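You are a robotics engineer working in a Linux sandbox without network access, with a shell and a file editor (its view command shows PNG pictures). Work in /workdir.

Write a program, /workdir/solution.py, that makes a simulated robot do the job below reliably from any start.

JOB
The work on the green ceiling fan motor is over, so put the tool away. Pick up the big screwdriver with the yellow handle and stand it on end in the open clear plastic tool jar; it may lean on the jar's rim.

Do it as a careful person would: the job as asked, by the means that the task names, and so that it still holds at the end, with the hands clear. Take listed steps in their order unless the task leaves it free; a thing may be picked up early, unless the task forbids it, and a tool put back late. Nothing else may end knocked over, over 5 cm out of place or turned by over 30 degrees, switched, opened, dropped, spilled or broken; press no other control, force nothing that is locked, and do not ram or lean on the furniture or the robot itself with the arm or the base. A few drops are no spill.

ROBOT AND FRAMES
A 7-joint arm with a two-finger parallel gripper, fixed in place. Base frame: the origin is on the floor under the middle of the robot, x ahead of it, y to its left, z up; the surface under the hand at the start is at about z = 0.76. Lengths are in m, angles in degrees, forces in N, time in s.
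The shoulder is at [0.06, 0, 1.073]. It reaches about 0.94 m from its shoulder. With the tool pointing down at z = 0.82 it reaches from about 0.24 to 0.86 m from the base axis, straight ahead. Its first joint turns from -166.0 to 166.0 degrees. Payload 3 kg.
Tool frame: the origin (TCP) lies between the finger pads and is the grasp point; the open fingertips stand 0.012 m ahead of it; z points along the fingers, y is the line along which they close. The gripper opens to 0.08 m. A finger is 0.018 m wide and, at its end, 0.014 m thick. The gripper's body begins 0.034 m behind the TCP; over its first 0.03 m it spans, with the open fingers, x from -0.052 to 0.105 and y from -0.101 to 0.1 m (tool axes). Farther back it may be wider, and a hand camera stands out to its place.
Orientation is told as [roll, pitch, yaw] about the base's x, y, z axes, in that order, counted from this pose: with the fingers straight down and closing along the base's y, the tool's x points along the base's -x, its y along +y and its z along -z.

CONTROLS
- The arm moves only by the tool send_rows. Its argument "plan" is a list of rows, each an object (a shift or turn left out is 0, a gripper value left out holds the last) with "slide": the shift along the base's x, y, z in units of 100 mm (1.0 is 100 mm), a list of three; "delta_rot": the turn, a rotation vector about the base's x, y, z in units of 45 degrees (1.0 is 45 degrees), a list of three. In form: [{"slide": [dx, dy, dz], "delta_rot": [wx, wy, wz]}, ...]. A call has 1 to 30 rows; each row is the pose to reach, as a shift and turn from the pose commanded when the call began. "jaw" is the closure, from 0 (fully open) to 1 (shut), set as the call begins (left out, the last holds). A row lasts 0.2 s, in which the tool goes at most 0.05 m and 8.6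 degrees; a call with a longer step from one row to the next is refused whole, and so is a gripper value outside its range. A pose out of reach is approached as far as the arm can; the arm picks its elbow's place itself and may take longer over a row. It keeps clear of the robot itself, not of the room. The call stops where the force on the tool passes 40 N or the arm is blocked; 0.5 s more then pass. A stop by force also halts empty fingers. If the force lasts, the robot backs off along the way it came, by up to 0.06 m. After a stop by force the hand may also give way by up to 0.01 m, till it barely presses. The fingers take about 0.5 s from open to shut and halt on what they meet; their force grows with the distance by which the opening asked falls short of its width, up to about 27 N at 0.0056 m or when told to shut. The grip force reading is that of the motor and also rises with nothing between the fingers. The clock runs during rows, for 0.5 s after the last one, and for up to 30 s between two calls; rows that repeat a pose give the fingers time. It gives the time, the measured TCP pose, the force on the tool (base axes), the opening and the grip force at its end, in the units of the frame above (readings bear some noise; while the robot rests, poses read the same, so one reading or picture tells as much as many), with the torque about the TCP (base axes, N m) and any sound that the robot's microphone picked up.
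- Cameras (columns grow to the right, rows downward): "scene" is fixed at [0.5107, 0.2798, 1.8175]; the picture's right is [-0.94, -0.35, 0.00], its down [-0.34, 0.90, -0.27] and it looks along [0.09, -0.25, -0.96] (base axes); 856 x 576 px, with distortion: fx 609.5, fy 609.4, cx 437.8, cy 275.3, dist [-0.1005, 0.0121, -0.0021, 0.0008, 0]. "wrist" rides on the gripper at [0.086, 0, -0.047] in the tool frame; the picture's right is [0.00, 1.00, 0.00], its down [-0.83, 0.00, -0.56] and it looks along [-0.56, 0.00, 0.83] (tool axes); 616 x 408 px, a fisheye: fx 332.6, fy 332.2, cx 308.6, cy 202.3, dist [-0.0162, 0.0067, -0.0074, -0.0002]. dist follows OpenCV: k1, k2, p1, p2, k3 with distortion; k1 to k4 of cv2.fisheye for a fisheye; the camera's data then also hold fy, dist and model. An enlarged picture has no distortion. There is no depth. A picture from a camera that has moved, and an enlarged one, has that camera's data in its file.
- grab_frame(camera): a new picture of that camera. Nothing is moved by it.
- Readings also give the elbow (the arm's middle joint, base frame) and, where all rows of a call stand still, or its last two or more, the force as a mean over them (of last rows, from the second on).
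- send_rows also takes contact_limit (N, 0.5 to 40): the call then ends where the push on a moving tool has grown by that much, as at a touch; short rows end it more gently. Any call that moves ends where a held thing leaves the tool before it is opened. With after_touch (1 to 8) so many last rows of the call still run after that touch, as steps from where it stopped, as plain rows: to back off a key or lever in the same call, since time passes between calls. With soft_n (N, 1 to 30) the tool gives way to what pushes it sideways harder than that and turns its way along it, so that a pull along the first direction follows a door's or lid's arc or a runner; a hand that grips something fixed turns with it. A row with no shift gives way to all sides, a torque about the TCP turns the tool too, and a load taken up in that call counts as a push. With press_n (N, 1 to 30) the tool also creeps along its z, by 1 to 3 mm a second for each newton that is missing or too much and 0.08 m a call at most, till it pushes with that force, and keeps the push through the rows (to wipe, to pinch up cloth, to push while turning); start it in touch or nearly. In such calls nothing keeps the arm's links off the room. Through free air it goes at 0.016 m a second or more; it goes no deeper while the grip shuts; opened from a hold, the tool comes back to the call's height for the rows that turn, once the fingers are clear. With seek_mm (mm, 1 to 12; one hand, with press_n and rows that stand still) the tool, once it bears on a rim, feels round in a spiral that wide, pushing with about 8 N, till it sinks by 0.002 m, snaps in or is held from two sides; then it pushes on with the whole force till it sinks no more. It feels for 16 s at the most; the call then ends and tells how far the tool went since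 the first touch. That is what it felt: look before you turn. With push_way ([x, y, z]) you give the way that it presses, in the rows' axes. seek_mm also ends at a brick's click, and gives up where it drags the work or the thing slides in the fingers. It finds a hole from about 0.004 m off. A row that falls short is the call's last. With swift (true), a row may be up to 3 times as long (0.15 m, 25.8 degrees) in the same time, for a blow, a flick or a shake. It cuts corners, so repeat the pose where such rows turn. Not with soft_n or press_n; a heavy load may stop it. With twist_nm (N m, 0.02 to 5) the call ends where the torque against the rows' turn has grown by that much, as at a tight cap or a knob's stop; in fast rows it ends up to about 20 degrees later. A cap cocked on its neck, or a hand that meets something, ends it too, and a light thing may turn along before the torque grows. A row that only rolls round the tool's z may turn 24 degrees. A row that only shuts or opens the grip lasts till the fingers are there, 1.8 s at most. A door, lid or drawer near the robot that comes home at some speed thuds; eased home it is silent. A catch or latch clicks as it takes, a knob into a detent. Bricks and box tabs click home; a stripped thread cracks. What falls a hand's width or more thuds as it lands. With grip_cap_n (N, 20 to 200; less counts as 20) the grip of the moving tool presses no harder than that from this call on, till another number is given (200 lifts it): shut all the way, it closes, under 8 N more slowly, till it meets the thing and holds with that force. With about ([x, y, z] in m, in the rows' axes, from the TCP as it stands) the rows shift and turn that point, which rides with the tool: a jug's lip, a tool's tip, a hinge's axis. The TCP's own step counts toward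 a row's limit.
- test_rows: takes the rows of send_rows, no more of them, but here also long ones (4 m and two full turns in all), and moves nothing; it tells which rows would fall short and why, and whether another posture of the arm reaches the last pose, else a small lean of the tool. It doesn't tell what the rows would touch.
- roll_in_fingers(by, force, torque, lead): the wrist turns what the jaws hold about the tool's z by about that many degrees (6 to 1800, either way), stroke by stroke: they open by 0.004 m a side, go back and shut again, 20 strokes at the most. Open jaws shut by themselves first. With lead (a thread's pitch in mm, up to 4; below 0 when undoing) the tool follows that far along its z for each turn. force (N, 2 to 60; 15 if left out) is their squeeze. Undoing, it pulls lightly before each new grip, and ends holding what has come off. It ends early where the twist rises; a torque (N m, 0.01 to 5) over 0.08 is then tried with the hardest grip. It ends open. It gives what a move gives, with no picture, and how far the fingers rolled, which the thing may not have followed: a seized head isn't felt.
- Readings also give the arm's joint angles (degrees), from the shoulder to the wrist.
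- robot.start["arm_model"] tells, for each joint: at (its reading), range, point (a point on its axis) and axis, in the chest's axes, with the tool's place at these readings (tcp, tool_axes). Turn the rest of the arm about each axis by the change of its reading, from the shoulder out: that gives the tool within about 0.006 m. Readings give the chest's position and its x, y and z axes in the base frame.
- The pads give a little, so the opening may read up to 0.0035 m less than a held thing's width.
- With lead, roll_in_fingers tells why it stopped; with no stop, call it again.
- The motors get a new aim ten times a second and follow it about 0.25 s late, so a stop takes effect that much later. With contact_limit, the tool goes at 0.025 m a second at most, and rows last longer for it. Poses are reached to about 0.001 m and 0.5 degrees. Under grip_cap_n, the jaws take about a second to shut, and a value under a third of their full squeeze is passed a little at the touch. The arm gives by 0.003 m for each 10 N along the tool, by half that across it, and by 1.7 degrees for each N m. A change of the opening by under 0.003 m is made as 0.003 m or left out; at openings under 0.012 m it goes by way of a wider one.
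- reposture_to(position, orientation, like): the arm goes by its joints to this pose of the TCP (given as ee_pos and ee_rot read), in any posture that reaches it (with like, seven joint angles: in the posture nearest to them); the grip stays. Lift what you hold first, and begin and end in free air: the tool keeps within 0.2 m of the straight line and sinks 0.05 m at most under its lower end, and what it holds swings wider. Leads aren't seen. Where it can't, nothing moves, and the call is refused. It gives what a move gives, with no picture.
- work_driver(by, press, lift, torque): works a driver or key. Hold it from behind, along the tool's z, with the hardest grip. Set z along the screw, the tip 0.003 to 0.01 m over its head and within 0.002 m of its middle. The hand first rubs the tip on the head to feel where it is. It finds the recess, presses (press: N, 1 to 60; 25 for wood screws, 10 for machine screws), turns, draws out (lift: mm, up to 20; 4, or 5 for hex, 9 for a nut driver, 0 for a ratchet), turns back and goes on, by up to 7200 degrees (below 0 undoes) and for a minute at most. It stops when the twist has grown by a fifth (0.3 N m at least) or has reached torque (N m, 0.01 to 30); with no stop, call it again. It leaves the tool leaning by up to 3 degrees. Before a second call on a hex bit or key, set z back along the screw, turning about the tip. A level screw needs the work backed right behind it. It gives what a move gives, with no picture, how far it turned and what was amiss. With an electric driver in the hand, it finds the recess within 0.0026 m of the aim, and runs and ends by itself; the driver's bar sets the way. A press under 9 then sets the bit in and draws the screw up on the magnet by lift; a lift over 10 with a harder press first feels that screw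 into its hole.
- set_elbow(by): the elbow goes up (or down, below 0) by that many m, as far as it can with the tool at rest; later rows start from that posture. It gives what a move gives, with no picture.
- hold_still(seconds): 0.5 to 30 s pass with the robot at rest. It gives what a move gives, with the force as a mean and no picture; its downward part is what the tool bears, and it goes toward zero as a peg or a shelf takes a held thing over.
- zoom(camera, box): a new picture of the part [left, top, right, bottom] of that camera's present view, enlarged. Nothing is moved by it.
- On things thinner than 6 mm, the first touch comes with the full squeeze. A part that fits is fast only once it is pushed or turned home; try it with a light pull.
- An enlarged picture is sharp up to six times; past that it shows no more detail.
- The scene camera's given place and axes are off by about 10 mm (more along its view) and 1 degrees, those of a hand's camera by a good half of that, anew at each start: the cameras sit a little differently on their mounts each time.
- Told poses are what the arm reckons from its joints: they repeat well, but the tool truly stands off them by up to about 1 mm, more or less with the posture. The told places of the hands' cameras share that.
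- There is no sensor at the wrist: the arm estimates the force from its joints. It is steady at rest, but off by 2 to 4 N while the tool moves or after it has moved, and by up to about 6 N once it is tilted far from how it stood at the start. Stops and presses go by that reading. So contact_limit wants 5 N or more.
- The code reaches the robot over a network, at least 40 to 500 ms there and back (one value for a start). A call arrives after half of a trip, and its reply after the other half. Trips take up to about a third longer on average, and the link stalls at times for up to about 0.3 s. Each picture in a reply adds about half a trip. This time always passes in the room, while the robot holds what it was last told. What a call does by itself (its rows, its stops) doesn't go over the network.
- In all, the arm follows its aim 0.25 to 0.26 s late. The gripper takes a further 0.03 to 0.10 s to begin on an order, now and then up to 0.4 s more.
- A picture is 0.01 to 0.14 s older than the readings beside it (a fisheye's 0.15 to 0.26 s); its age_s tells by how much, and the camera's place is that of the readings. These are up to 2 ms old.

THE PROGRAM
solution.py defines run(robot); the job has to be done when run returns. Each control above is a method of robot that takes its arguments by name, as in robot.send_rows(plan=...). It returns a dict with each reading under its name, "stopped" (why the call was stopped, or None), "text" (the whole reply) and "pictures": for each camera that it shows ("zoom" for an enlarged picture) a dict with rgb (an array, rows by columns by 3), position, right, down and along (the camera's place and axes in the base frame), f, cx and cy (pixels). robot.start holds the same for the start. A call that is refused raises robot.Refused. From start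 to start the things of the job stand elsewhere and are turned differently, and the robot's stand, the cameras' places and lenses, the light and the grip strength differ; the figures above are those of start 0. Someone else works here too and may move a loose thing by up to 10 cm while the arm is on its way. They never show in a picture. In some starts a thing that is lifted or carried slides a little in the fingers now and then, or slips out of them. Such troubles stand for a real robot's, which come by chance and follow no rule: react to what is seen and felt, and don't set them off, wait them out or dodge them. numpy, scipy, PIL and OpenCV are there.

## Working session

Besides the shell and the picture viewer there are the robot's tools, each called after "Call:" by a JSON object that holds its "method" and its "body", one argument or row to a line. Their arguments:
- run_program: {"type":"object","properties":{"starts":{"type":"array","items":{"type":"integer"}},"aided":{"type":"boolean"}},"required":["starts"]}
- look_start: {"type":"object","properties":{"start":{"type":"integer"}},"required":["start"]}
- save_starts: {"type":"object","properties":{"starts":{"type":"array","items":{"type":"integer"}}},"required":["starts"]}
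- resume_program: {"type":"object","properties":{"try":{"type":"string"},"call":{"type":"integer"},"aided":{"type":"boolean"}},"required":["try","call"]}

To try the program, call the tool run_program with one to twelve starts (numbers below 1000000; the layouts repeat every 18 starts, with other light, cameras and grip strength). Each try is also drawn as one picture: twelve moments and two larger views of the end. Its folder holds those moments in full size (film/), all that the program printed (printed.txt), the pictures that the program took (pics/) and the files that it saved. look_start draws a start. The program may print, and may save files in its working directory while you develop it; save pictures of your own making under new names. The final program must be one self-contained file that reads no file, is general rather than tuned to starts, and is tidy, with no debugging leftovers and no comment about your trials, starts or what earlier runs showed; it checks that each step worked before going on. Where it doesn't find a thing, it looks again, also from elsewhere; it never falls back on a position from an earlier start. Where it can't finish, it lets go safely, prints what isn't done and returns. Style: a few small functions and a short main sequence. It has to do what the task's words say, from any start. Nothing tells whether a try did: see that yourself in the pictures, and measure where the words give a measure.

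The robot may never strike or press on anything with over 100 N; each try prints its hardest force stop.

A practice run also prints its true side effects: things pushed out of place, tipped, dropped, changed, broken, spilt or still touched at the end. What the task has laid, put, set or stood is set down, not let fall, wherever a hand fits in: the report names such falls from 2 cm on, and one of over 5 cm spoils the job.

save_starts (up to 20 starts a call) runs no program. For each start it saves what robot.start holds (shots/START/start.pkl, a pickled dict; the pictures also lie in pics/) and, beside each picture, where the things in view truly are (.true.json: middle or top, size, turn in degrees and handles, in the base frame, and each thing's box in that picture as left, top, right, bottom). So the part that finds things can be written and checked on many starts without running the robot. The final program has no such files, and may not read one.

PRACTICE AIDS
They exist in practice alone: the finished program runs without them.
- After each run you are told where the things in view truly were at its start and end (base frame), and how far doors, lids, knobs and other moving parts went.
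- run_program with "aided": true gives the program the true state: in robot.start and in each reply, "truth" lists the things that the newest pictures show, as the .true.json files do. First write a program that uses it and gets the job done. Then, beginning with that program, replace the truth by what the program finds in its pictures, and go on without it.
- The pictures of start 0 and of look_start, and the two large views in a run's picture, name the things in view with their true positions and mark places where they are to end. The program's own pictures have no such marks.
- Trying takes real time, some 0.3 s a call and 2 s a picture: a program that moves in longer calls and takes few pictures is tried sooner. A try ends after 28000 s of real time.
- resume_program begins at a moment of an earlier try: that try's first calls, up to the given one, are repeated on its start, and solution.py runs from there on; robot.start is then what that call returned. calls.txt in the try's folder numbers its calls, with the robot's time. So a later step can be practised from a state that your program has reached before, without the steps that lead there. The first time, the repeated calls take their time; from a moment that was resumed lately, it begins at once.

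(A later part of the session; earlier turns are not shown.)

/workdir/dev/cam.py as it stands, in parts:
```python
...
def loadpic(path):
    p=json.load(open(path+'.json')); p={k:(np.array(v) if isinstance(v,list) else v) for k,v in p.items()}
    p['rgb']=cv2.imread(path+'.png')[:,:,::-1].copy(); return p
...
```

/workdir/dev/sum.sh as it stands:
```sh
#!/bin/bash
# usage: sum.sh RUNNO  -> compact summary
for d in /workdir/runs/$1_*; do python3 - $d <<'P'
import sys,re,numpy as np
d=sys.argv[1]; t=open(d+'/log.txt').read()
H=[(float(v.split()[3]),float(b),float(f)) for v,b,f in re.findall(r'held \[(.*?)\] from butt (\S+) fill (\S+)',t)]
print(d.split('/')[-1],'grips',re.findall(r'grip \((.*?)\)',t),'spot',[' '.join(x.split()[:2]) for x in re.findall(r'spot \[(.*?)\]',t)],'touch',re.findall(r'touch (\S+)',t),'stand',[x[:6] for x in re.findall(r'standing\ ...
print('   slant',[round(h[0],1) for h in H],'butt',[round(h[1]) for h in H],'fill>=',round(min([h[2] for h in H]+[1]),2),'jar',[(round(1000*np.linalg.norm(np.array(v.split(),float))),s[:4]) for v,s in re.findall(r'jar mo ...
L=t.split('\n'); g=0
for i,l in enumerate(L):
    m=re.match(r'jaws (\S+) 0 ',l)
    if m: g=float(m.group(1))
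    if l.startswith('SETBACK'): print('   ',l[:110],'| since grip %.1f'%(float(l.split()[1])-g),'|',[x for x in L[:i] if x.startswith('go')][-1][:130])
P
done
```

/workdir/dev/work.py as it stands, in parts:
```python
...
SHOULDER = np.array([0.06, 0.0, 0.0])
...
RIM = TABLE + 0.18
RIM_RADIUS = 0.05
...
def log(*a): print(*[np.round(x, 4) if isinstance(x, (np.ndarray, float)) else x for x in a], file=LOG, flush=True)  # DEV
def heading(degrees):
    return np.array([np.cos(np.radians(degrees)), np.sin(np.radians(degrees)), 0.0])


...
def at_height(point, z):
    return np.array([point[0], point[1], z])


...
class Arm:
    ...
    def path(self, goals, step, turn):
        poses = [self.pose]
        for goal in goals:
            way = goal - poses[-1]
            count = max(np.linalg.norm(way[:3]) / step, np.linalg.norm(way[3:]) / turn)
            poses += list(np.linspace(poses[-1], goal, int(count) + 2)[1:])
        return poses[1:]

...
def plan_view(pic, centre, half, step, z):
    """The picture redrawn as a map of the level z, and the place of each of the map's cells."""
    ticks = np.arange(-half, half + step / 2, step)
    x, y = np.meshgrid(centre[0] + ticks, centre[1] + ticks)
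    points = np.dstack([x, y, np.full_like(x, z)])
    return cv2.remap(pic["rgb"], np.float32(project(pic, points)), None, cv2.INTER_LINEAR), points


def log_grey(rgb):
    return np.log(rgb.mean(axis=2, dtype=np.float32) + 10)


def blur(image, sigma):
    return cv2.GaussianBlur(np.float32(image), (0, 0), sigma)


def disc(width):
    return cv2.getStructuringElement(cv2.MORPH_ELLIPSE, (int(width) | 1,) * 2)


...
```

Call:
{"method": "run_program", "body": {
  "starts": [100,101,102,103,104,105,106,107,108,109,110,111]
}}

```text
start 100: the program ran to its end; ended at 101 s after 63 calls; force stops 0; side effects: none; picture: runs/012_start100/film.png
truly, at the start (base frame, m): yellow screwdriver middle [0.639, 0.393, 0.772], turned -107.0 degrees; plastic jar middle [0.865, 0.117, 0.85], turned -90.0 degrees
truly, at the end (base frame, m): yellow screwdriver middle [0.873, 0.111, 0.875], turned 67.0 degrees; plastic jar middle [0.866, 0.117, 0.85], turned -90.0 degrees; green screwdriver middle [0.875, 0.119, 0.814], turned 103.0 degrees; small screwdriver middle [0.842, 0.298, 0.765], turned 64.0 degrees; cover screw middle [0.942, 0.358, 0.801], turned -90.0 degrees; centre punch middle [0.86, 0.115, 0.802], turned 104.0 degrees; big spanner middle [0.846, 0.197, 0.766], turned -177.0 degrees; small spanner middle [0.881, 0.235, 0.762], turned 138.0 degrees; brown wire middle [0.935, 0.466, 0.828]; yellow wire middle [0.943, 0.467, 0.828]; ring spanner middle [0.934, 0.241, 0.767], turned -62.0 degrees; blue pliers middle [0.721, 0.122, 0.766], turned -159.0 degrees; old bearing middle [0.832, 0.125, 0.769], turned -90.0 degrees; blue pliers handle middle [0.736, 0.11, 0.766], turned to 0.0 degrees (shut 0.0, open 32.0); hex screw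 middle [0.947, 0.332, 0.764], turned 145.0 degrees; green motor shaft middle [0.943, 0.442, 0.794], turned to -0.0 degrees (shut 0.0, open 360.0)
truly, parts that move: blue pliers handle turns from 0 (shut) to 32 (open) degrees: 0 at the start, 0 to 0 on the way, 0 at the end; green motor shaft turns from 0 (shut) to 360 (open) degrees: -0 at the start, -0 to -0 on the way, -0 at the end; red pliers handle turns from 0 (shut) to 32 (open) degrees: -0 at the start, -0 to -0 on the way, -0 at the end
The screwdriver stands in the jar.

start 101: the program ran to its end; ended at 76 s after 46 calls; force stops 0; side effects: none; picture: runs/012_start101/film.png
truly, at the start (base frame, m): yellow screwdriver middle [0.546, 0.373, 0.772], turned -174.0 degrees; plastic jar middle [0.815, 0.067, 0.85], turned -90.0 degrees
truly, at the end (base frame, m): yellow screwdriver middle [0.822, 0.064, 0.874], turned 77.0 degrees; plastic jar middle [0.816, 0.067, 0.85], turned -90.0 degrees; small screwdriver middle [0.792, 0.248, 0.765], turned 64.0 degrees; green screwdriver middle [0.825, 0.069, 0.814], turned 103.0 degrees; cover screw middle [0.892, 0.308, 0.801], turned -90.0 degrees; big spanner middle [0.796, 0.147, 0.766], turned -177.0 degrees; centre punch middle [0.81, 0.065, 0.802], turned 104.0 degrees; brown wire middle [0.885, 0.416, 0.828]; small spanner middle [0.831, 0.185, 0.762], turned 138.0 degrees; yellow wire middle [0.893, 0.417, 0.828]; blue pliers middle [0.671, 0.072, 0.766], turned -159.0 degrees; ring spanner middle [0.884, 0.191, 0.767], turned -62.0 degrees; old bearing middle [0.782, 0.075, 0.769], turned -90.0 degrees; blue pliers handle middle [0.686, 0.06, 0.766], turned to 0.0 degrees (shut 0.0, open 32.0); green motor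 shaft middle [0.893, 0.392, 0.794], turned to -0.0 degrees (shut 0.0, open 360.0); hex screw middle [0.897, 0.282, 0.764], turned 145.0 degrees
truly, parts that move: blue pliers handle turns from 0 (shut) to 32 (open) degrees: 0 at the start, 0 to 0 on the way, 0 at the end; green motor shaft turns from 0 (shut) to 360 (open) degrees: -0 at the start, -0 to -0 on the way, -0 at the end; red pliers handle turns from 0 (shut) to 32 (open) degrees: -0 at the start, -0 to -0 on the way, -0 at the end
The screwdriver stands in the jar.

start 102: the program ran to its end; ended at 97 s after 48 calls; force stops 0; side effects: none; picture: runs/012_start102/film.png
truly, at the start (base frame, m): yellow screwdriver middle [0.617, 0.369, 0.772], turned -92.0 degrees; plastic jar middle [0.815, 0.067, 0.85], turned -90.0 degrees
truly, at the end (base frame, m): yellow screwdriver middle [0.82, 0.062, 0.876], turned 70.0 degrees; plastic jar middle [0.816, 0.067, 0.85], turned -90.0 degrees; small screwdriver middle [0.792, 0.248, 0.765], turned 64.0 degrees; green screwdriver middle [0.825, 0.069, 0.814], turned 103.0 degrees; cover screw middle [0.892, 0.308, 0.801], turned -90.0 degrees; centre punch middle [0.81, 0.065, 0.802], turned 104.0 degrees; big spanner middle [0.796, 0.147, 0.766], turned -177.0 degrees; small spanner middle [0.831, 0.185, 0.762], turned 138.0 degrees; brown wire middle [0.885, 0.416, 0.828]; yellow wire middle [0.893, 0.417, 0.828]; blue pliers middle [0.671, 0.072, 0.766], turned -159.0 degrees; cover screw middle [0.821, 0.437, 0.801], turned -90.0 degrees; old bearing middle [0.782, 0.075, 0.769], turned -90.0 degrees; ring spanner middle [0.884, 0.191, 0.767], turned -62.0 degrees; blue pliers handle middle [0.686, 0.06, 0.766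], turned to 0.0 degrees (shut 0.0, open 32.0); hex screw middle [0.897, 0.282, 0.764], turned 145.0 degrees
truly, parts that move: blue pliers handle turns from 0 (shut) to 32 (open) degrees: 0 at the start, 0 to 0 on the way, 0 at the end; green motor shaft turns from 0 (shut) to 360 (open) degrees: -0 at the start, -0 to -0 on the way, -0 at the end; red pliers handle turns from 0 (shut) to 32 (open) degrees: -0 at the start, -0 to -0 on the way, -0 at the end
The screwdriver stands in the jar.

start 103: the program ran to its end; ended at 136 s after 74 calls; force stops 0; side effects: none; picture: runs/012_start103/film.png
truly, at the start (base frame, m): yellow screwdriver middle [0.629, 0.231, 0.772], turned -64.0 degrees; plastic jar middle [0.815, 0.017, 0.85], turned -90.0 degrees
truly, at the end (base frame, m): yellow screwdriver middle [0.821, 0.011, 0.876], turned 67.0 degrees; plastic jar middle [0.816, 0.017, 0.85], turned -90.0 degrees; small screwdriver middle [0.792, 0.198, 0.765], turned 64.0 degrees; cover screw middle [0.892, 0.258, 0.801], turned -90.0 degrees; green screwdriver middle [0.825, 0.019, 0.814], turned 103.0 degrees; brown wire middle [0.885, 0.366, 0.828]; yellow wire middle [0.893, 0.367, 0.828]; big spanner middle [0.796, 0.097, 0.766], turned -177.0 degrees; cover screw middle [0.821, 0.387, 0.801], turned -90.0 degrees; small spanner middle [0.831, 0.135, 0.762], turned 138.0 degrees; centre punch middle [0.81, 0.015, 0.802], turned 104.0 degrees; ring spanner middle [0.884, 0.141, 0.767], turned -62.0 degrees; blue pliers middle [0.671, 0.022, 0.766], turned -159.0 degrees; green motor shaft middle [0.893, 0.342, 0.794], turned to -0.0 degrees (shut 0.0, open 360.0); green wire middle [0.929, 0.375, 0.831]; green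 fan motor middle [0.893, 0.342, 0.79], turned -90.0 degrees
truly, parts that move: blue pliers handle turns from 0 (shut) to 32 (open) degrees: 0 at the start, 0 to 0 on the way, 0 at the end; green motor shaft turns from 0 (shut) to 360 (open) degrees: -0 at the start, -0 to -0 on the way, -0 at the end; red pliers handle turns from 0 (shut) to 32 (open) degrees: -0 at the start, -0 to -0 on the way, -0 at the end
Setback: a move was cut short (stopped in row 8: the held thing left the tool; the commanded pose is now the measured one)
The screwdriver stands in the jar.

start 104: the program ran to its end; ended at 82 s after 55 calls; force stops 0; side effects: none; picture: runs/012_start104/film.png
truly, at the start (base frame, m): yellow screwdriver middle [0.66, 0.393, 0.772], turned 124.0 degrees; plastic jar middle [0.865, 0.067, 0.85], turned -90.0 degrees
truly, at the end (base frame, m): yellow screwdriver middle [0.871, 0.062, 0.876], turned 70.0 degrees; plastic jar middle [0.866, 0.067, 0.85], turned -90.0 degrees; small screwdriver middle [0.842, 0.248, 0.765], turned 64.0 degrees; green screwdriver middle [0.875, 0.069, 0.814], turned 103.0 degrees; cover screw middle [0.942, 0.308, 0.801], turned -90.0 degrees; centre punch middle [0.86, 0.065, 0.802], turned 104.0 degrees; big spanner middle [0.846, 0.147, 0.766], turned -177.0 degrees; small spanner middle [0.881, 0.185, 0.762], turned 138.0 degrees; brown wire middle [0.935, 0.416, 0.828]; yellow wire middle [0.943, 0.417, 0.828]; cover screw middle [0.871, 0.437, 0.801], turned -90.0 degrees; blue pliers middle [0.721, 0.072, 0.766], turned -159.0 degrees; ring spanner middle [0.934, 0.191, 0.767], turned -62.0 degrees; old bearing middle [0.832, 0.075, 0.769], turned -90.0 degrees; blue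 pliers handle middle [0.736, 0.06, 0.766], turned to 0.0 degrees (shut 0.0, open 32.0); hex screw middle [0.947, 0.282, 0.764], turned 145.0 degrees
truly, parts that move: blue pliers handle turns from 0 (shut) to 32 (open) degrees: 0 at the start, 0 to 0 on the way, 0 at the end; green motor shaft turns from 0 (shut) to 360 (open) degrees: -0 at the start, -0 to -0 on the way, -0 at the end; red pliers handle turns from 0 (shut) to 32 (open) degrees: -0 at the start, -0 to -0 on the way, -0 at the end
The screwdriver stands in the jar.

start 105: the program ran to its end; ended at 127 s after 74 calls; force stops 0; side effects: none; picture: runs/012_start105/film.png
truly, at the start (base frame, m): yellow screwdriver middle [0.552, 0.399, 0.772], turned -53.0 degrees; plastic jar middle [0.815, 0.067, 0.85], turned -90.0 degrees
truly, at the end (base frame, m): yellow screwdriver middle [0.822, 0.063, 0.875], turned 74.0 degrees; plastic jar middle [0.816, 0.067, 0.85], turned -90.0 degrees; green screwdriver middle [0.825, 0.069, 0.814], turned 103.0 degrees; small screwdriver middle [0.792, 0.248, 0.765], turned 64.0 degrees; cover screw middle [0.892, 0.308, 0.801], turned -90.0 degrees; centre punch middle [0.81, 0.065, 0.802], turned 104.0 degrees; big spanner middle [0.796, 0.147, 0.766], turned -177.0 degrees; small spanner middle [0.831, 0.185, 0.762], turned 138.0 degrees; brown wire middle [0.885, 0.416, 0.828]; yellow wire middle [0.893, 0.417, 0.828]; ring spanner middle [0.884, 0.191, 0.767], turned -62.0 degrees; old bearing middle [0.782, 0.075, 0.769], turned -90.0 degrees; blue pliers middle [0.671, 0.072, 0.766], turned -159.0 degrees; cover screw middle [0.821, 0.437, 0.801], turned -90.0 degrees; blue pliers handle middle [0.686, 0.06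, 0.766], turned to 0.0 degrees (shut 0.0, open 32.0); hex screw middle [0.897, 0.282, 0.764], turned 145.0 degrees
truly, parts that move: blue pliers handle turns from 0 (shut) to 32 (open) degrees: 0 at the start, 0 to 0 on the way, 0 at the end; green motor shaft turns from 0 (shut) to 360 (open) degrees: -0 at the start, -0 to -0 on the way, -0 at the end; red pliers handle turns from 0 (shut) to 32 (open) degrees: -0 at the start, -0 to -0 on the way, -0 at the end
Setback: a move was cut short (stopped in row 5: the held thing left the tool; the commanded pose is now the measured one)
The screwdriver stands in the jar.

start 106: the program ran to its end; ended at 79 s after 46 calls; force stops 0; side effects: none; picture: runs/012_start106/film.png
truly, at the start (base frame, m): yellow screwdriver middle [0.53, 0.334, 0.772], turned 180.0 degrees; plastic jar middle [0.815, 0.017, 0.85], turned -90.0 degrees
truly, at the end (base frame, m): yellow screwdriver middle [0.821, 0.013, 0.875], turned 75.0 degrees; plastic jar middle [0.816, 0.017, 0.85], turned -90.0 degrees; small screwdriver middle [0.792, 0.198, 0.765], turned 64.0 degrees; cover screw middle [0.892, 0.258, 0.801], turned -90.0 degrees; green screwdriver middle [0.825, 0.019, 0.814], turned 103.0 degrees; brown wire middle [0.885, 0.366, 0.828]; big spanner middle [0.796, 0.097, 0.766], turned -177.0 degrees; yellow wire middle [0.893, 0.367, 0.828]; centre punch middle [0.81, 0.015, 0.802], turned 104.0 degrees; small spanner middle [0.831, 0.135, 0.762], turned 138.0 degrees; cover screw middle [0.821, 0.387, 0.801], turned -90.0 degrees; ring spanner middle [0.884, 0.141, 0.767], turned -62.0 degrees; blue pliers middle [0.671, 0.022, 0.766], turned -159.0 degrees; old bearing middle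 [0.782, 0.025, 0.769], turned -90.0 degrees; green motor shaft middle [0.893, 0.342, 0.794], turned to -0.0 degrees (shut 0.0, open 360.0); green fan motor middle [0.893, 0.342, 0.79], turned -90.0 degrees
truly, parts that move: blue pliers handle turns from 0 (shut) to 32 (open) degrees: 0 at the start, 0 to 0 on the way, 0 at the end; green motor shaft turns from 0 (shut) to 360 (open) degrees: -0 at the start, -0 to -0 on the way, -0 at the end; red pliers handle turns from 0 (shut) to 32 (open) degrees: -0 at the start, -0 to -0 on the way, -0 at the end
The screwdriver stands in the jar.

start 107: the program ran to its end; ended at 71 s after 46 calls; force stops 0; side effects: none; picture: runs/012_start107/film.png
truly, at the start (base frame, m): yellow screwdriver middle [0.561, 0.427, 0.772], turned 157.0 degrees; plastic jar middle [0.865, 0.067, 0.85], turned -90.0 degrees; pry bar middle [0.608, -0.038, 0.767], turned -162.0 degrees; red pliers handle middle [0.718, -0.003, 0.773], turned to -0.0 degrees (shut 0.0, open 32.0); red pliers middle [0.71, 0.02, 0.77], turned -179.0 degrees
truly, at the end (base frame, m): yellow screwdriver middle [0.871, 0.063, 0.875], turned 73.0 degrees; plastic jar middle [0.866, 0.067, 0.85], turned -90.0 degrees; small screwdriver middle [0.842, 0.248, 0.765], turned 64.0 degrees; cover screw middle [0.942, 0.308, 0.801], turned -90.0 degrees; brown wire middle [0.935, 0.416, 0.828]; green screwdriver middle [0.875, 0.069, 0.814], turned 103.0 degrees; yellow wire middle [0.943, 0.417, 0.828]; big spanner middle [0.846, 0.147, 0.766], turned -177.0 degrees; small spanner middle [0.881, 0.185, 0.762], turned 138.0 degrees; centre punch middle [0.86, 0.065, 0.802], turned 104.0 degrees; blue pliers middle [0.721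, 0.072, 0.766], turned -159.0 degrees; green motor shaft middle [0.943, 0.392, 0.794], turned to -0.0 degrees (shut 0.0, open 360.0); green fan motor middle [0.943, 0.392, 0.79], turned -90.0 degrees; ring spanner middle [0.934, 0.191, 0.767], turned -62.0 degrees; green wire middle [0.979, 0.425, 0.831]; blue pliers handle middle [0.736, 0.06, 0.766], turned to 0.0 degrees (shut 0.0, open 32.0)
truly, parts that move: red pliers handle turns from 0 (shut) to 32 (open) degrees: -0 at the start, -0 to -0 on the way, -0 at the end; green motor shaft turns from 0 (shut) to 360 (open) degrees: -0 at the start, -0 to -0 on the way, -0 at the end; blue pliers handle turns from 0 (shut) to 32 (open) degrees: 0 at the start, 0 to 0 on the way, 0 at the end
The screwdriver stands in the jar.

start 108: the program ran to its end; ended at 85 s after 47 calls; force stops 0; side effects: none; picture: runs/012_start108/film.png
truly, at the start (base frame, m): yellow screwdriver middle [0.596, 0.271, 0.772], turned -40.0 degrees; plastic jar middle [0.815, -0.033, 0.85], turned -90.0 degrees
truly, at the end (base frame, m): yellow screwdriver middle [0.818, -0.036, 0.874], turned 71.0 degrees; plastic jar middle [0.816, -0.033, 0.85], turned -90.0 degrees; green screwdriver middle [0.825, -0.031, 0.814], turned 103.0 degrees; small screwdriver middle [0.792, 0.148, 0.765], turned 64.0 degrees; cover screw middle [0.892, 0.208, 0.801], turned -90.0 degrees; centre punch middle [0.81, -0.035, 0.802], turned 104.0 degrees; big spanner middle [0.796, 0.047, 0.766], turned -177.0 degrees; brown wire middle [0.885, 0.316, 0.828]; small spanner middle [0.831, 0.085, 0.762], turned 138.0 degrees; cover screw middle [0.821, 0.337, 0.801], turned -90.0 degrees; ring spanner middle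 [0.884, 0.091, 0.767], turned -62.0 degrees; old bearing middle [0.782, -0.025, 0.769], turned -90.0 degrees; blue pliers middle [0.671, -0.028, 0.766], turned -159.0 degrees; hex screw middle [0.897, 0.182, 0.764], turned 145.0 degrees; green motor shaft middle [0.893, 0.292, 0.794], turned to -0.0 degrees (shut 0.0, open 360.0); green wire middle [0.929, 0.325, 0.831]
truly, parts that move: green motor shaft turns from 0 (shut) to 360 (open) degrees: -0 at the start, -0 to -0 on the way, -0 at the end; blue pliers handle turns from 0 (shut) to 32 (open) degrees: 0 at the start, 0 to 0 on the way, 0 at the end; red pliers handle turns from 0 (shut) to 32 (open) degrees: -0 at the start, -0 to -0 on the way, -0 at the end
The screwdriver stands in the jar.

start 109: the program ran to its end; ended at 78 s after 46 calls; force stops 0; side effects: none; picture: runs/012_start109/film.png
truly, at the start (base frame, m): yellow screwdriver middle [0.508, 0.385, 0.772], turned -160.0 degrees; plastic jar middle [0.815, 0.067, 0.85], turned -90.0 degrees
truly, at the end (base frame, m): yellow screwdriver middle [0.82, 0.063, 0.875], turned 73.0 degrees; plastic jar middle [0.816, 0.067, 0.85], turned -90.0 degrees; green screwdriver middle [0.825, 0.069, 0.814], turned 103.0 degrees; small screwdriver middle [0.792, 0.248, 0.765], turned 64.0 degrees; cover screw middle [0.892, 0.308, 0.801], turned -90.0 degrees; centre punch middle [0.81, 0.065, 0.802], turned 104.0 degrees; big spanner middle [0.796, 0.147, 0.766], turned -177.0 degrees; small spanner middle [0.831, 0.185, 0.762], turned 138.0 degrees; ring spanner middle [0.884, 0.191, 0.767], turned -62.0 degrees; cover screw middle [0.821, 0.437, 0.801], turned -90.0 degrees; old bearing middle [0.782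, 0.075, 0.769], turned -90.0 degrees; blue pliers middle [0.671, 0.072, 0.766], turned -159.0 degrees; blue pliers handle middle [0.686, 0.06, 0.766], turned to 0.0 degrees (shut 0.0, open 32.0); hex screw middle [0.897, 0.282, 0.764], turned 145.0 degrees; green motor shaft middle [0.893, 0.392, 0.794], turned to -0.0 degrees (shut 0.0, open 360.0); green fan motor middle [0.893, 0.392, 0.79], turned -90.0 degrees
truly, parts that move: blue pliers handle turns from 0 (shut) to 32 (open) degrees: 0 at the start, 0 to 0 on the way, 0 at the end; red pliers handle turns from 0 (shut) to 32 (open) degrees: -0 at the start, -0 to -0 on the way, -0 at the end; green motor shaft turns from 0 (shut) to 360 (open) degrees: -0 at the start, -0 to -0 on the way, -0 at the end
The screwdriver stands in the jar.

start 110: the program ran to its end; ended at 94 s after 48 calls; force stops 0; side effects: none; picture: runs/012_start110/film.png
truly, at the start (base frame, m): yellow screwdriver middle [0.622, 0.338, 0.772], turned -81.0 degrees; plastic jar middle [0.815, 0.117, 0.85], turned -90.0 degrees; pry bar middle [0.558, 0.012, 0.767], turned -162.0 degrees; red pliers handle middle [0.668, 0.047, 0.773], turned to -0.0 degrees (shut 0.0, open 32.0); red pliers middle [0.66, 0.07, 0.77], turned -179.0 degrees; blue stool middle [0.946, -0.097, 0.985], turned -75.0 degrees; blue pliers handle middle [0.686, 0.11, 0.766], turned to 0.0 degrees (shut 0.0, open 32.0); blue pliers middle [0.671, 0.122, 0.766], turned -159.0 degrees; green screwdriver middle [0.824, 0.119, 0.814], turned 103.0 degrees
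truly, at the end (base frame, m): yellow screwdriver middle [0.82, 0.113, 0.875], turned 66.0 degrees; plastic jar middle [0.816, 0.117, 0.85], turned -90.0 degrees; small screwdriver middle [0.792, 0.298, 0.765], turned 64.0 degrees; green screwdriver middle [0.825, 0.119, 0.814], turned 103.0 degrees; centre punch middle [0.81, 0.115, 0.802], turned 104.0 degrees; big spanner middle [0.796, 0.197, 0.766], turned -177.0 degrees; cover screw middle [0.892, 0.358, 0.801], turned -90.0 degrees; small spanner middle [0.831, 0.235, 0.762], turned 138.0 degrees; blue pliers middle [0.671, 0.122, 0.766], turned -159.0 degrees; blue pliers handle middle [0.686, 0.11, 0.766], turned to 0.0 degrees (shut 0.0, open 32.0); brown wire middle [0.885, 0.466, 0.828]; old bearing middle [0.782, 0.125, 0.769], turned -90.0 degrees; cover screw middle [0.821, 0.487, 0.801], turned -90.0 degrees; yellow wire middle [0.893, 0.467, 0.828]; ring spanner middle [0.884, 0.241, 0.767], turned -62.0 degrees; wire connector middle [0.785, 0.095, 0.772], turned -90.0 degrees
truly, parts that move: red pliers handle turns from 0 (shut) to 32 (open) degrees: -0 at the start, -0 to -0 on the way, -0 at the end; blue pliers handle turns from 0 (shut) to 32 (open) degrees: 0 at the start, 0 to 0 on the way, 0 at the end; green motor shaft turns from 0 (shut) to 360 (open) degrees: -0 at the start, -0 to -0 on the way, -0 at the end
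The screwdriver stands in the jar.

start 111: the program ran to its end; ended at 350 s after 259 calls; force stops 0; side effects: none; picture: runs/012_start111/film.png
truly, at the start (base frame, m): yellow screwdriver middle [0.697, 0.404, 0.772], turned -65.0 degrees; plastic jar middle [0.865, 0.067, 0.85], turned -90.0 degrees
truly, at the end (base frame, m): yellow screwdriver middle [0.872, 0.062, 0.875], turned 71.0 degrees; plastic jar middle [0.866, 0.067, 0.85], turned -90.0 degrees
truly, parts that move: blue pliers handle turns from 0 (shut) to 32 (open) degrees: 0 at the start, 0 to 0 on the way, 0 at the end; green motor shaft turns from 0 (shut) to 360 (open) degrees: -0 at the start, -0 to -0 on the way, -0 at the end; red pliers handle turns from 0 (shut) to 32 (open) degrees: -0 at the start, -0 to -0 on the way, -0 at the end
Setback: the jar was not found
Setback: the jar was not found
Setback: the jar was not found
Setback: the jar was not found
Setback: the jar was not found
Setback: the jar was not found
Setback: the jar was not found
Setback: the jar was not found
Setback: the jar was not found
Setback: the jar was not found
Setback: the jar was not found
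Setback: the jar was not found
Not done: the screwdriver does not stand in the jar.
```

```bash
cd /workdir && bash dev/sum.sh 012; grep -n "mouth\|SETBACK" runs/012_start111/log.txt | head -40; ls runs/012_start111/pics | head -50
```

```text
012_start100 grips ['0.058, 180, 0', '0.027, 16, 0'] spot ['0.0195 0.0325'] touch ['0.0015'] stand ['0.0028', '0.013']
   slant [14.2, 15.3, 15.1, 14.7, 14.0, 14.6] butt [25, 26, 25, 25, 25, 25] fill>= 0.96 jar [(3, '0.61'), (1, '0.21')]
012_start101 grips ['0.027, 16, 0'] spot ['0.0185 0.033'] touch ['0.0023'] stand ['0.0014', '0.013']
   slant [16.0, 16.0, 15.9, 15.8, 15.8, 16.0] butt [27, 26, 26, 26, 26, 26] fill>= 0.96 jar [(2, '0.67'), (4, '0.27')]
012_start102 grips ['0.027, 16, 0'] spot ['0.0195 0.0325'] touch ['-0.0008'] stand ['0.002', '0.0133']
   slant [16.0, 16.0, 15.9, 15.9, 15.8, 15.9] butt [27, 28, 28, 28, 29, 28] fill>= 0.96 jar [(1, '0.50'), (98, '0.20')]
012_start103 grips ['0.027, 16, 0', '0.027, 16, 0'] spot ['0.0195 0.0325', '0.0195 0.0325'] touch ['-0.0015'] stand ['0.0031', '0.0035', '0.0135']
   slant [16.0, 15.7, 17.7, 17.4, 17.6, 17.4, 17.5] butt [24, 25, 26, 24, 24, 24, 24] fill>= 0.95 jar [(1, '0.49'), (98, '0.19')]
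    SETBACK 39.0 a move was cut short (stopped in row 8: the held thing left the tool; the commanded pose is now t | since grip 2.6 | go 39.0 [  0.4933   0.2018   0.8277 224.6504   0.     106.    ] [ -0.0005   0.1292   0.0003 -85.7952  -0.1923   0.0001] w 0.0 F [2
012_start104 grips ['0.027, 16, 0'] spot ['0.0195 0.0325'] touch ['0.0024'] stand ['0.0028', '0.0135']
   slant [15.9, 20.6, 20.5, 20.5, 20.6, 20.6] butt [27, 27, 27, 27, 26, 26] fill>= 0.96 jar [(3, '0.66'), (92, '0.32')]
012_start105 grips ['0.027, 16, 0', '0.027, 16, 0'] spot ['0.02 0.032', '0.0195 0.0325'] touch ['-0.0001'] stand ['0.0021', '0.003', '0.014']
   slant [15.7, 16.0, 15.7, 15.6, 15.6, 15.7, 15.6] butt [26, 26, 26, 25, 22, 22, 22] fill>= 0.97 jar [(0, '0.39'), (99, '0.16')]
    SETBACK 35.2 a move was cut short (stopped in row 5: the held thing left the tool; the commanded pose is now t | since grip 2.0 | go 35.2 [  0.4767   0.2345   0.8278 226.576    0.     106.    ] [  0.0046   0.202    0.0002 -91.6486  -0.0962  -0.1   ] w 0.0 F [0
012_start106 grips ['0.027, 16, 0'] spot ['0.0185 0.033'] touch ['0.002'] stand ['0.003', '0.0137']
   slant [15.9, 15.9, 15.8, 15.9, 15.9, 15.9] butt [27, 26, 26, 26, 26, 26] fill>= 0.96 jar [(0, '0.53'), (107, '0.19')]
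012_start107 grips ['0.027, 16, 0'] spot ['0.0185 0.033'] touch ['0.002'] stand ['0.0021', '0.0131']
   slant [16.2, 16.0, 15.9, 15.8, 15.9, 16.0] butt [27, 28, 28, 27, 28, 28] fill>= 0.96 jar [(2, '0.46'), (98, '0.21')]
012_start108 grips ['0.027, 16, 0'] spot ['0.0195 0.0325'] touch ['0.0003'] stand ['0.0028', '0.0139']
   slant [15.6, 16.0, 15.8, 16.0, 15.9, 16.0] butt [26, 26, 26, 26, 26, 26] fill>= 0.94 jar [(2, '0.57'), (101, '0.21')]
012_start109 grips ['0.027, 16, 0'] spot ['0.0185 0.033'] touch ['0.0017'] stand ['0.0028', '0.013']
   slant [15.7, 15.7, 15.6, 15.6, 15.7, 15.7] butt [26, 27, 26, 26, 27, 27] fill>= 0.97 jar [(1, '0.41'), (96, '0.21')]
012_start110 grips ['0.027, 16, 0'] spot ['0.021 0.0315'] touch ['-0.0016'] stand ['0.001', '0.0129']
   slant [16.1, 16.3, 16.3, 16.3, 16.4, 16.3] butt [25, 25, 25, 25, 25, 25] fill>= 0.95 jar [(1, '0.40'), (79, '0.14')]
012_start111 grips ['0.027, 16, 0'] spot ['0.0195 0.0325'] touch ['0.002'] stand ['0.0028']
   slant [16.5, 16.4, 16.3, 16.4, 16.5, 16.3] butt [27, 27, 26, 27, 27, 27] fill>= 0.97 jar [(1, '0.48'), (100, '0.19')]
    SETBACK 98.1 the jar was not found | since grip 65.0 | go 98.1 [  0.4757  -0.24     1.26   270.       0.      60.    ] [ 0.0002 -0.0001 -0.0006 -0.2036 -0.6907 -0.3024] w 0.08 F [-1.6, 
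    SETBACK 121.2 the jar was not found | since grip 88.1 | go 121.2 [  0.4757  -0.24     1.26   270.       0.      60.    ] [ 0.0001 -0.     -0.0001 -0.0523 -0.4317 -0.301 ] w 0.08 F [0.3, 
    SETBACK 144.0 the jar was not found | since grip 110.9 | go 144.0 [  0.4757  -0.24     1.26   270.       0.      60.    ] [-0.0002 -0.0008  0.     -0.0505 -0.2595 -0.1003] w 0.08 F [-1.7,
    SETBACK 167.2 the jar was not found | since grip 134.1 | go 167.2 [  0.4757  -0.24     1.26   270.       0.      60.    ] [-0.0003 -0.0006 -0.0003 -0.25   -0.433  -0.0009] w 0.08 F [0.7, 
    SETBACK 190.4 the jar was not found | since grip 157.3 | go 190.4 [  0.4757  -0.24     1.26   270.       0.      60.    ] [-0.0004  0.0001 -0.0005 -0.1009 -0.5191 -0.1014] w 0.08 F [-1.5,
    SETBACK 213.2 the jar was not found | since grip 180.1 | go 213.2 [  0.4757  -0.24     1.26   270.       0.      60.    ] [-0.0003  0.0001 -0.0004  0.0006 -0.3468  0.0994] w 0.08 F [0.7, 
    SETBACK 235.8 the jar was not found | since grip 202.7 | go 235.8 [  0.4757  -0.24     1.26   270.       0.      60.    ] [-0.0006  0.0001 -0.0004 -0.0012 -0.3457 -0.2006] w 0.08 F [0.2, 
    SETBACK 258.3 the jar was not found | since grip 225.2 | go 258.3 [  0.4757  -0.24     1.26   270.       0.      60.    ] [-0.0007 -0.0003 -0.0005  0.0988 -0.3457 -0.2006] w 0.08 F [-0.2,
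    SETBACK 280.6 the jar was not found | since grip 247.5 | go 280.6 [  0.4757  -0.24     1.26   270.       0.      60.    ] [-0.0007  0.0004 -0.0001  0.0491 -0.2593 -0.2003] w 0.08 F [0.0, 
    SETBACK 303.5 the jar was not found | since grip 270.4 | go 303.5 [  0.4757  -0.24     1.26   270.       0.      60.    ] [-0.0008 -0.0003 -0.0007  0.0991 -0.5191 -0.1014] w 0.08 F [-1.1,
    SETBACK 326.9 the jar was not found | since grip 293.8 | go 326.9 [  0.4757  -0.24     1.26   270.       0.      60.    ] [-0.0006 -0.0001  0.0003  0.0485 -0.4321 -0.2009] w 0.08 F [-1.1,
    SETBACK 350.0 the jar was not found | since grip 316.9 | go 350.0 [  0.4757  -0.24     1.26   270.       0.      60.    ] [-0.0011 -0.0007 -0.0001  0.0468 -0.6044 -0.3019] w 0.08 F [0.1, 
1:mouth [0.872 0.06  0.94 ] 0.40190348
5:mouth [0.866 0.07  0.94 ] 0.5729716
10:mouth [0.865 0.069 0.94 ] 0.49920118
34:mouth [0.864 0.069 0.94 ] 0.48806468
42:mouth [0.962 0.092 0.94 ] 0.19778273
56:mouth [0.872 0.062 0.94 ] 0.3299827
58:mouth [0.872 0.062 0.94 ] 0.32324973
59:mouth [0.858 0.456 0.94 ] 0.18862276
61:mouth [0.872 0.062 0.94 ] 0.32417122
62:mouth [0.75  0.214 0.94 ] 0.180794
64:mouth [0.872 0.062 0.94 ] 0.32741296
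65:mouth [0.862 0.066 0.94 ] 0.34366775
67:mouth [0.872 0.062 0.94 ] 0.32460135
68:mouth [0.246 0.246 0.94 ] 0.20830485
70:mouth [0.872 0.062 0.94 ] 0.3243603
71:mouth [ 0.168 -0.098  0.94 ] 0.18461981
72:SETBACK 98.1 the jar was not found
75:mouth [0.872 0.062 0.94 ] 0.32793984
77:mouth [0.872 0.062 0.94 ] 0.3199482
78:mouth [0.858 0.456 0.94 ] 0.18914393
80:mouth [0.872 0.062 0.94 ] 0.3256573
81:mouth [0.75  0.214 0.94 ] 0.17975232
83:mouth [0.872 0.062 0.94 ] 0.3251655
84:mouth [0.862 0.066 0.94 ] 0.34708315
86:mouth [0.872 0.062 0.94 ] 0.3245103
87:mouth [0.246 0.246 0.94 ] 0.20505035
89:mouth [0.872 0.062 0.94 ] 0.32553774
90:mouth [ 0.17 -0.1   0.94] 0.19183306
91:SETBACK 121.2 the jar was not found
94:mouth [0.872 0.062 0.94 ] 0.324291
96:mouth [0.872 0.062 0.94 ] 0.32415813
97:mouth [0.858 0.456 0.94 ] 0.19105314
99:mouth [0.872 0.062 0.94 ] 0.32088065
100:mouth [0.75  0.214 0.94 ] 0.17817342
102:mouth [0.872 0.062 0.94 ] 0.3260117
103:mouth [0.862 0.066 0.94 ] 0.34701473
105:mouth [0.872 0.062 0.94 ] 0.3246177
106:mouth [0.246 0.246 0.94 ] 0.19775662
108:mouth [0.872 0.062 0.94 ] 0.32524252
109:mouth [ 0.17 -0.1   0.94] 0.19662732
000_scene.json
000_scene.png
000_wrist.json
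000_wrist.png
001_scene.json
001_scene.png
005_wrist.json
005_wrist.png
009_wrist.json
009_wrist.png
010_zoom.json
010_zoom.png
012_wrist.json
012_wrist.png
017_wrist.json
017_wrist.png
019_wrist.json
019_wrist.png
025_zoom.json
025_zoom.png
032_zoom.json
032_zoom.png
034_wrist.json
034_wrist.png
035_zoom.json
035_zoom.png
038_zoom.json
038_zoom.png
040_zoom.json
040_zoom.png
043_wrist.json
043_wrist.png
044_zoom.json
044_zoom.png
057_scene.json
057_scene.png
059_scene.json
059_scene.png
060_wrist.json
060_wrist.png
062_scene.json
062_scene.png
063_wrist.json
063_wrist.png
065_scene.json
065_scene.png
066_wrist.json
066_wrist.png
068_scene.json
068_scene.png
```

View /workdir/runs/012_start111/film.png

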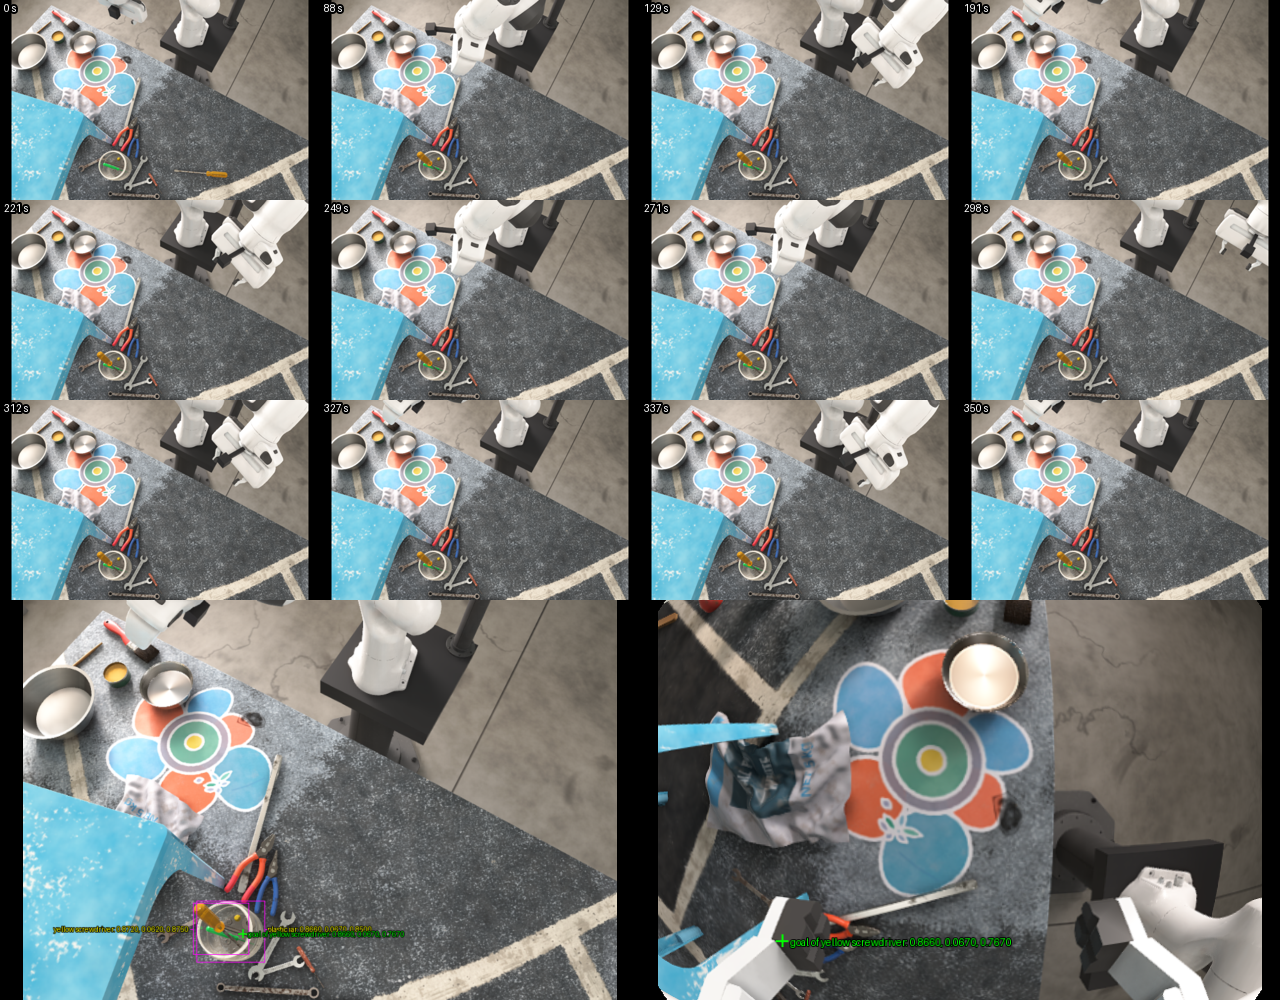

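```bash
cd /workdir && cat dev/cam.py; ls runs | wc -l; ls runs/012_start111; cat runs/012_start111/pics/057_scene.json; nproc
```

```text
import numpy as np, cv2, pickle, json
def load(i): return pickle.load(open(f'/workdir/shots/{i}/start.pkl','rb'))
def truth(i):
    return {t['name']:t for t in json.load(open(f'/workdir/shots/{i}/pics/000_scene.true.json'))['things']}
def loadpic(path):
    p=json.load(open(path+'.json')); p={k:(np.array(v) if isinstance(v,list) else v) for k,v in p.items()}
    p['rgb']=cv2.imread(path+'.png')[:,:,::-1].copy(); return p
def axes(p): return np.array([p['right'],p['down'],p['along']],float)
def project(p,X):
    X=np.asarray(X,float); c=(X-p['position'])@axes(p).T
    x,y,z=c[...,0],c[...,1],c[...,2]
    d=p.get('dist'); m=p.get('model')
    if m=='fisheye':
        r=np.hypot(x,y)+1e-12; t=np.arctan2(r,z); t2=t*t
        s=t*(1+t2*(d[0]+t2*(d[1]+t2*(d[2]+t2*d[3]))))/r; u,v=x*s,y*s
    else:
        u,v=x/z,y/z
        if d is not None:
            r2=u*u+v*v; k=1+r2*(d[0]+r2*(d[1]+r2*d[4]))
            u,v=u*k+2*d[2]*u*v+d[3]*(r2+2*u*u), v*k+d[2]*(r2+2*v*v)+2*d[3]*u*v
    return np.stack([p['cx']+p['f']*u,p['cy']+p.get('fy',p['f'])*v],-1)
def rays(p,uv):
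    uv=np.asarray(uv,float).reshape(-1,2)
    K=np.array([[p['f'],0,p['cx']],[0,p.get('fy',p['f']),p['cy']],[0,0,1]])
    d=p.get('dist')
    if p.get('model')=='fisheye': n=cv2.fisheye.undistortPoints(uv[:,None],K,np.array(d,float))[:,0]
    else: n=cv2.undistortPoints(uv[:,None],K,None if d is None else np.array(d,float))[:,0]
    r=np.c_[n,np.ones(len(n))]@axes(p); return r/np.linalg.norm(r,axis=1,keepdims=True)
def onz(p,uv,z):
    r=rays(p,uv); return p['position']+r*((z-p['position'][2])/r[:,2])[:,None]
def tri(os,ds):
    A=np.zeros((3,3));b=np.zeros(3)
    for o,d in zip(os,ds):
        M=np.eye(3)-np.outer(d,d);A+=M;b+=M@o
    x=np.linalg.solve(A,b)
    return x,[round(float(np.linalg.norm(np.cross(x-o,d))),4) for o,d in zip(os,ds)]
48
calls.txt
film
film.png
log.txt
pics
printed.txt
solution.py
{"position": [0.8222, 0.271, 1.8913], "right": [-0.4982, 0.8671, 0.0], "down": [0.8115, 0.4663, -0.352], "along": [-0.3052, -0.1754, -0.936], "f": 663.3, "cx": 437.8, "cy": 275.3, "fy": 663.2, "dist": [-0.1005, 0.0121, -0.0021, 0.0008, 0], "model": "radial", "age_s": 0.138}2
```

```bash
cd /workdir && for d in runs/01[012]_*; do echo -n "$d: "; grep mouth $d/log.txt | head -14 | awk '{printf "%.2f ", $NF}'; echo; done
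```

```text
runs/010_start10: 0.57 0.67 0.54 0.58 0.14 
runs/010_start11: 0.67 0.70 0.54 0.55 0.10 
runs/010_start13: 0.46 0.71 0.55 
runs/010_start14: 0.73 0.68 0.55 0.54 0.14 
runs/010_start15: 0.61 0.67 0.55 0.57 0.30 
runs/010_start16: 0.71 0.71 0.56 0.57 0.14 
runs/010_start17: 0.56 0.68 0.56 0.57 0.27 
runs/010_start7: 0.65 0.68 0.57 0.56 0.12 
runs/010_start8: 0.59 0.65 0.55 0.55 0.26 
runs/011_start12: 0.72 0.55 0.51 0.46 0.16 0.62 0.51 
runs/011_start13: 0.46 0.71 0.55 0.46 0.71 0.55 0.58 0.28 0.38 0.58 
runs/011_start2: 0.66 0.61 0.53 0.68 0.64 0.53 0.62 0.21 0.58 0.53 
runs/011_start4: 0.44 0.70 0.55 0.63 0.20 0.37 0.57 
runs/011_start5: 0.55 0.72 0.57 0.57 0.69 0.56 0.57 0.70 0.56 0.57 0.70 0.56 0.57 0.71 
runs/011_start9: 0.60 0.68 0.56 0.36 0.16 0.50 0.55 
runs/012_start100: 0.46 0.62 0.52 0.62 0.22 0.38 0.54 
runs/012_start101: 0.52 0.69 0.53 0.67 0.28 0.45 0.56 
runs/012_start102: 0.58 0.66 0.53 0.50 0.20 0.47 0.57 
runs/012_start103: 0.48 0.71 0.55 0.48 0.67 0.55 0.49 0.19 0.41 0.57 
runs/012_start104: 0.37 0.63 0.57 0.67 0.32 0.31 0.31 0.19 0.31 0.17 0.31 0.49 0.57 
runs/012_start105: 0.56 0.64 0.53 0.56 0.65 0.53 0.40 0.17 0.45 0.55 
runs/012_start106: 0.66 0.69 0.56 0.54 0.19 0.55 0.56 
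runs/012_start107: 0.74 0.68 0.58 0.47 0.21 0.63 0.54 
runs/012_start108: 0.46 0.70 0.56 0.57 0.21 0.39 0.58 
runs/012_start109: 0.65 0.71 0.56 0.41 0.22 0.57 0.56 
runs/012_start110: 0.48 0.51 0.55 0.40 0.14 0.39 0.54 
runs/012_start111: 0.40 0.57 0.50 0.49 0.20 0.33 0.32 0.19 0.32 0.18 0.33 0.34 0.32 0.21 
```

```bash
cd /workdir/dev && cat > t15.py <<'P'
import sys,glob,re,os,numpy as np,cv2
sys.path.insert(0,'/workdir/dev'); os.chdir('/tmp')
import cam, work as W
from work import *
def scoremap(pic, centre, half, step=0.002):
    r = np.hypot(*np.mgrid[-0.07:0.0701:step, -0.07:0.0701:step])
    ring, inside, outside = (np.exp(-((r - k * RIM_RADIUS) / 0.002) ** 2) for k in (1, 0.7, 1.25))
    kernel = ring / ring.sum() - 0.5 * inside / inside.sum() - 0.5 * outside / outside.sum()
    score = 0
    for z in (RIM - 0.014, RIM - 0.007, RIM):
        rgb, points = plan_view(pic, centre, half + 0.07, step, z)
        ridges = cv2.morphologyEx(blur(log_grey(rgb), 0.8), cv2.MORPH_TOPHAT, disc(0.026 / step))
        score = score + cv2.filter2D(np.minimum(ridges / 0.5, 1), -1, kernel) / 3
    coloured = np.ptp(rgb, axis=2) > 0.3 * rgb.max(axis=2)
    score -= 0.5 * cv2.filter2D(np.float32(coloured), -1, (r < 0.06) / (r < 0.06).sum())
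    score[np.abs(points - at_height(centre, RIM)).max(axis=2) > half] = -1
    return score,points
for d in sorted(glob.glob('/workdir/runs/01[012]_*')):
    m=re.findall(r'mouth \[(.*?)\]',open(d+'/log.txt').read()); jar=np.array(m[2].split(),float)
    fs=sorted(glob.glob(d+'/pics/*_scene.png')); out=[]
    for f in [fs[1]]+([fs[-1]] if len(fs)>2 else []):
        p=cam.loadpic(f[:-4]); s,pts=scoremap(p,SHOULDER+0.5*heading(0),0.55)
        near=np.linalg.norm(pts-jar,axis=2)<0.04
        o=np.where(near,-1,s); b=np.unravel_index(o.argmax(),o.shape)
        out.append('true %.2f other %.2f at %s'%(s[near].max(),o.max(),np.round(pts[b]-jar,2)[:2]))
    print(d[-12:],*out,sep=' | ')
P
python3 t15.py
```

```text
/010_start10 | true 0.57 other 0.21 at [-0.02  0.13]
/010_start11 | true 0.67 other 0.21 at [-0.01  0.12]
/010_start13 | true 0.46 other 0.23 at [-0.01  0.14] | true 0.47 other 0.23 at [-0.01  0.14]
/010_start14 | true 0.73 other 0.20 at [-0.24  0.47]
/010_start15 | true 0.61 other 0.23 at [-0.05  0.09]
/010_start16 | true 0.71 other 0.18 at [-0.06  0.19]
/010_start17 | true 0.56 other 0.23 at [-0.09  0.06]
s/010_start7 | true 0.65 other 0.21 at [0.04 0.13]
s/010_start8 | true 0.59 other 0.22 at [0.   0.15]
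/011_start12 | true 0.72 other 0.22 at [0.02 0.18] | true 0.62 other 0.28 at [-0.79  0.21]
/011_start13 | true 0.46 other 0.23 at [-0.01  0.14] | true 0.38 other 0.23 at [-0.01  0.14]
s/011_start2 | true 0.66 other 0.21 at [-0.08  0.09] | true 0.58 other 0.22 at [-0.08  0.09]
s/011_start4 | true 0.44 other 0.23 at [0.01 0.11] | true 0.37 other 0.23 at [0.01 0.11]
s/011_start5 | true 0.55 other 0.22 at [-0.06  0.08] | true 0.49 other 0.22 at [-0.68  0.44]
s/011_start9 | true 0.60 other 0.21 at [0.04 0.18] | true 0.50 other 0.21 at [0.04 0.18]
012_start100 | true 0.46 other 0.21 at [0.01 0.11] | true 0.38 other 0.21 at [0.01 0.11]
012_start101 | true 0.52 other 0.22 at [-0.04  0.13] | true 0.45 other 0.24 at [-0.67  0.44]
012_start102 | true 0.58 other 0.22 at [-0.01  0.17] | true 0.47 other 0.22 at [-0.01  0.17]
012_start103 | true 0.48 other 0.24 at [-0.06  0.09] | true 0.41 other 0.24 at [-0.06  0.1 ]
012_start104 | true 0.37 other 0.25 at [-0.    0.13] | true 0.31 other 0.25 at [-0.    0.13]
012_start105 | true 0.56 other 0.23 at [0.05 0.14] | true 0.45 other 0.32 at [-0.74  0.35]
012_start106 | true 0.66 other 0.23 at [0.   0.16] | true 0.55 other 0.27 at [-0.7   0.23]
012_start107 | true 0.74 other 0.51 at [-0.02  0.03] | true 0.63 other 0.44 at [-0.02  0.03]
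012_start108 | true 0.46 other 0.20 at [0.  0.1] | true 0.39 other 0.20 at [0.  0.1]
012_start109 | true 0.65 other 0.25 at [-0.47  0.08] | true 0.57 other 0.27 at [-0.46  0.27]
012_start110 | true 0.48 other 0.20 at [0.04 0.33] | true 0.39 other 0.20 at [-0.02  0.1 ]
012_start111 | true 0.40 other 0.26 at [0.01 0.14] | true 0.33 other 0.25 at [0.01 0.14]
```

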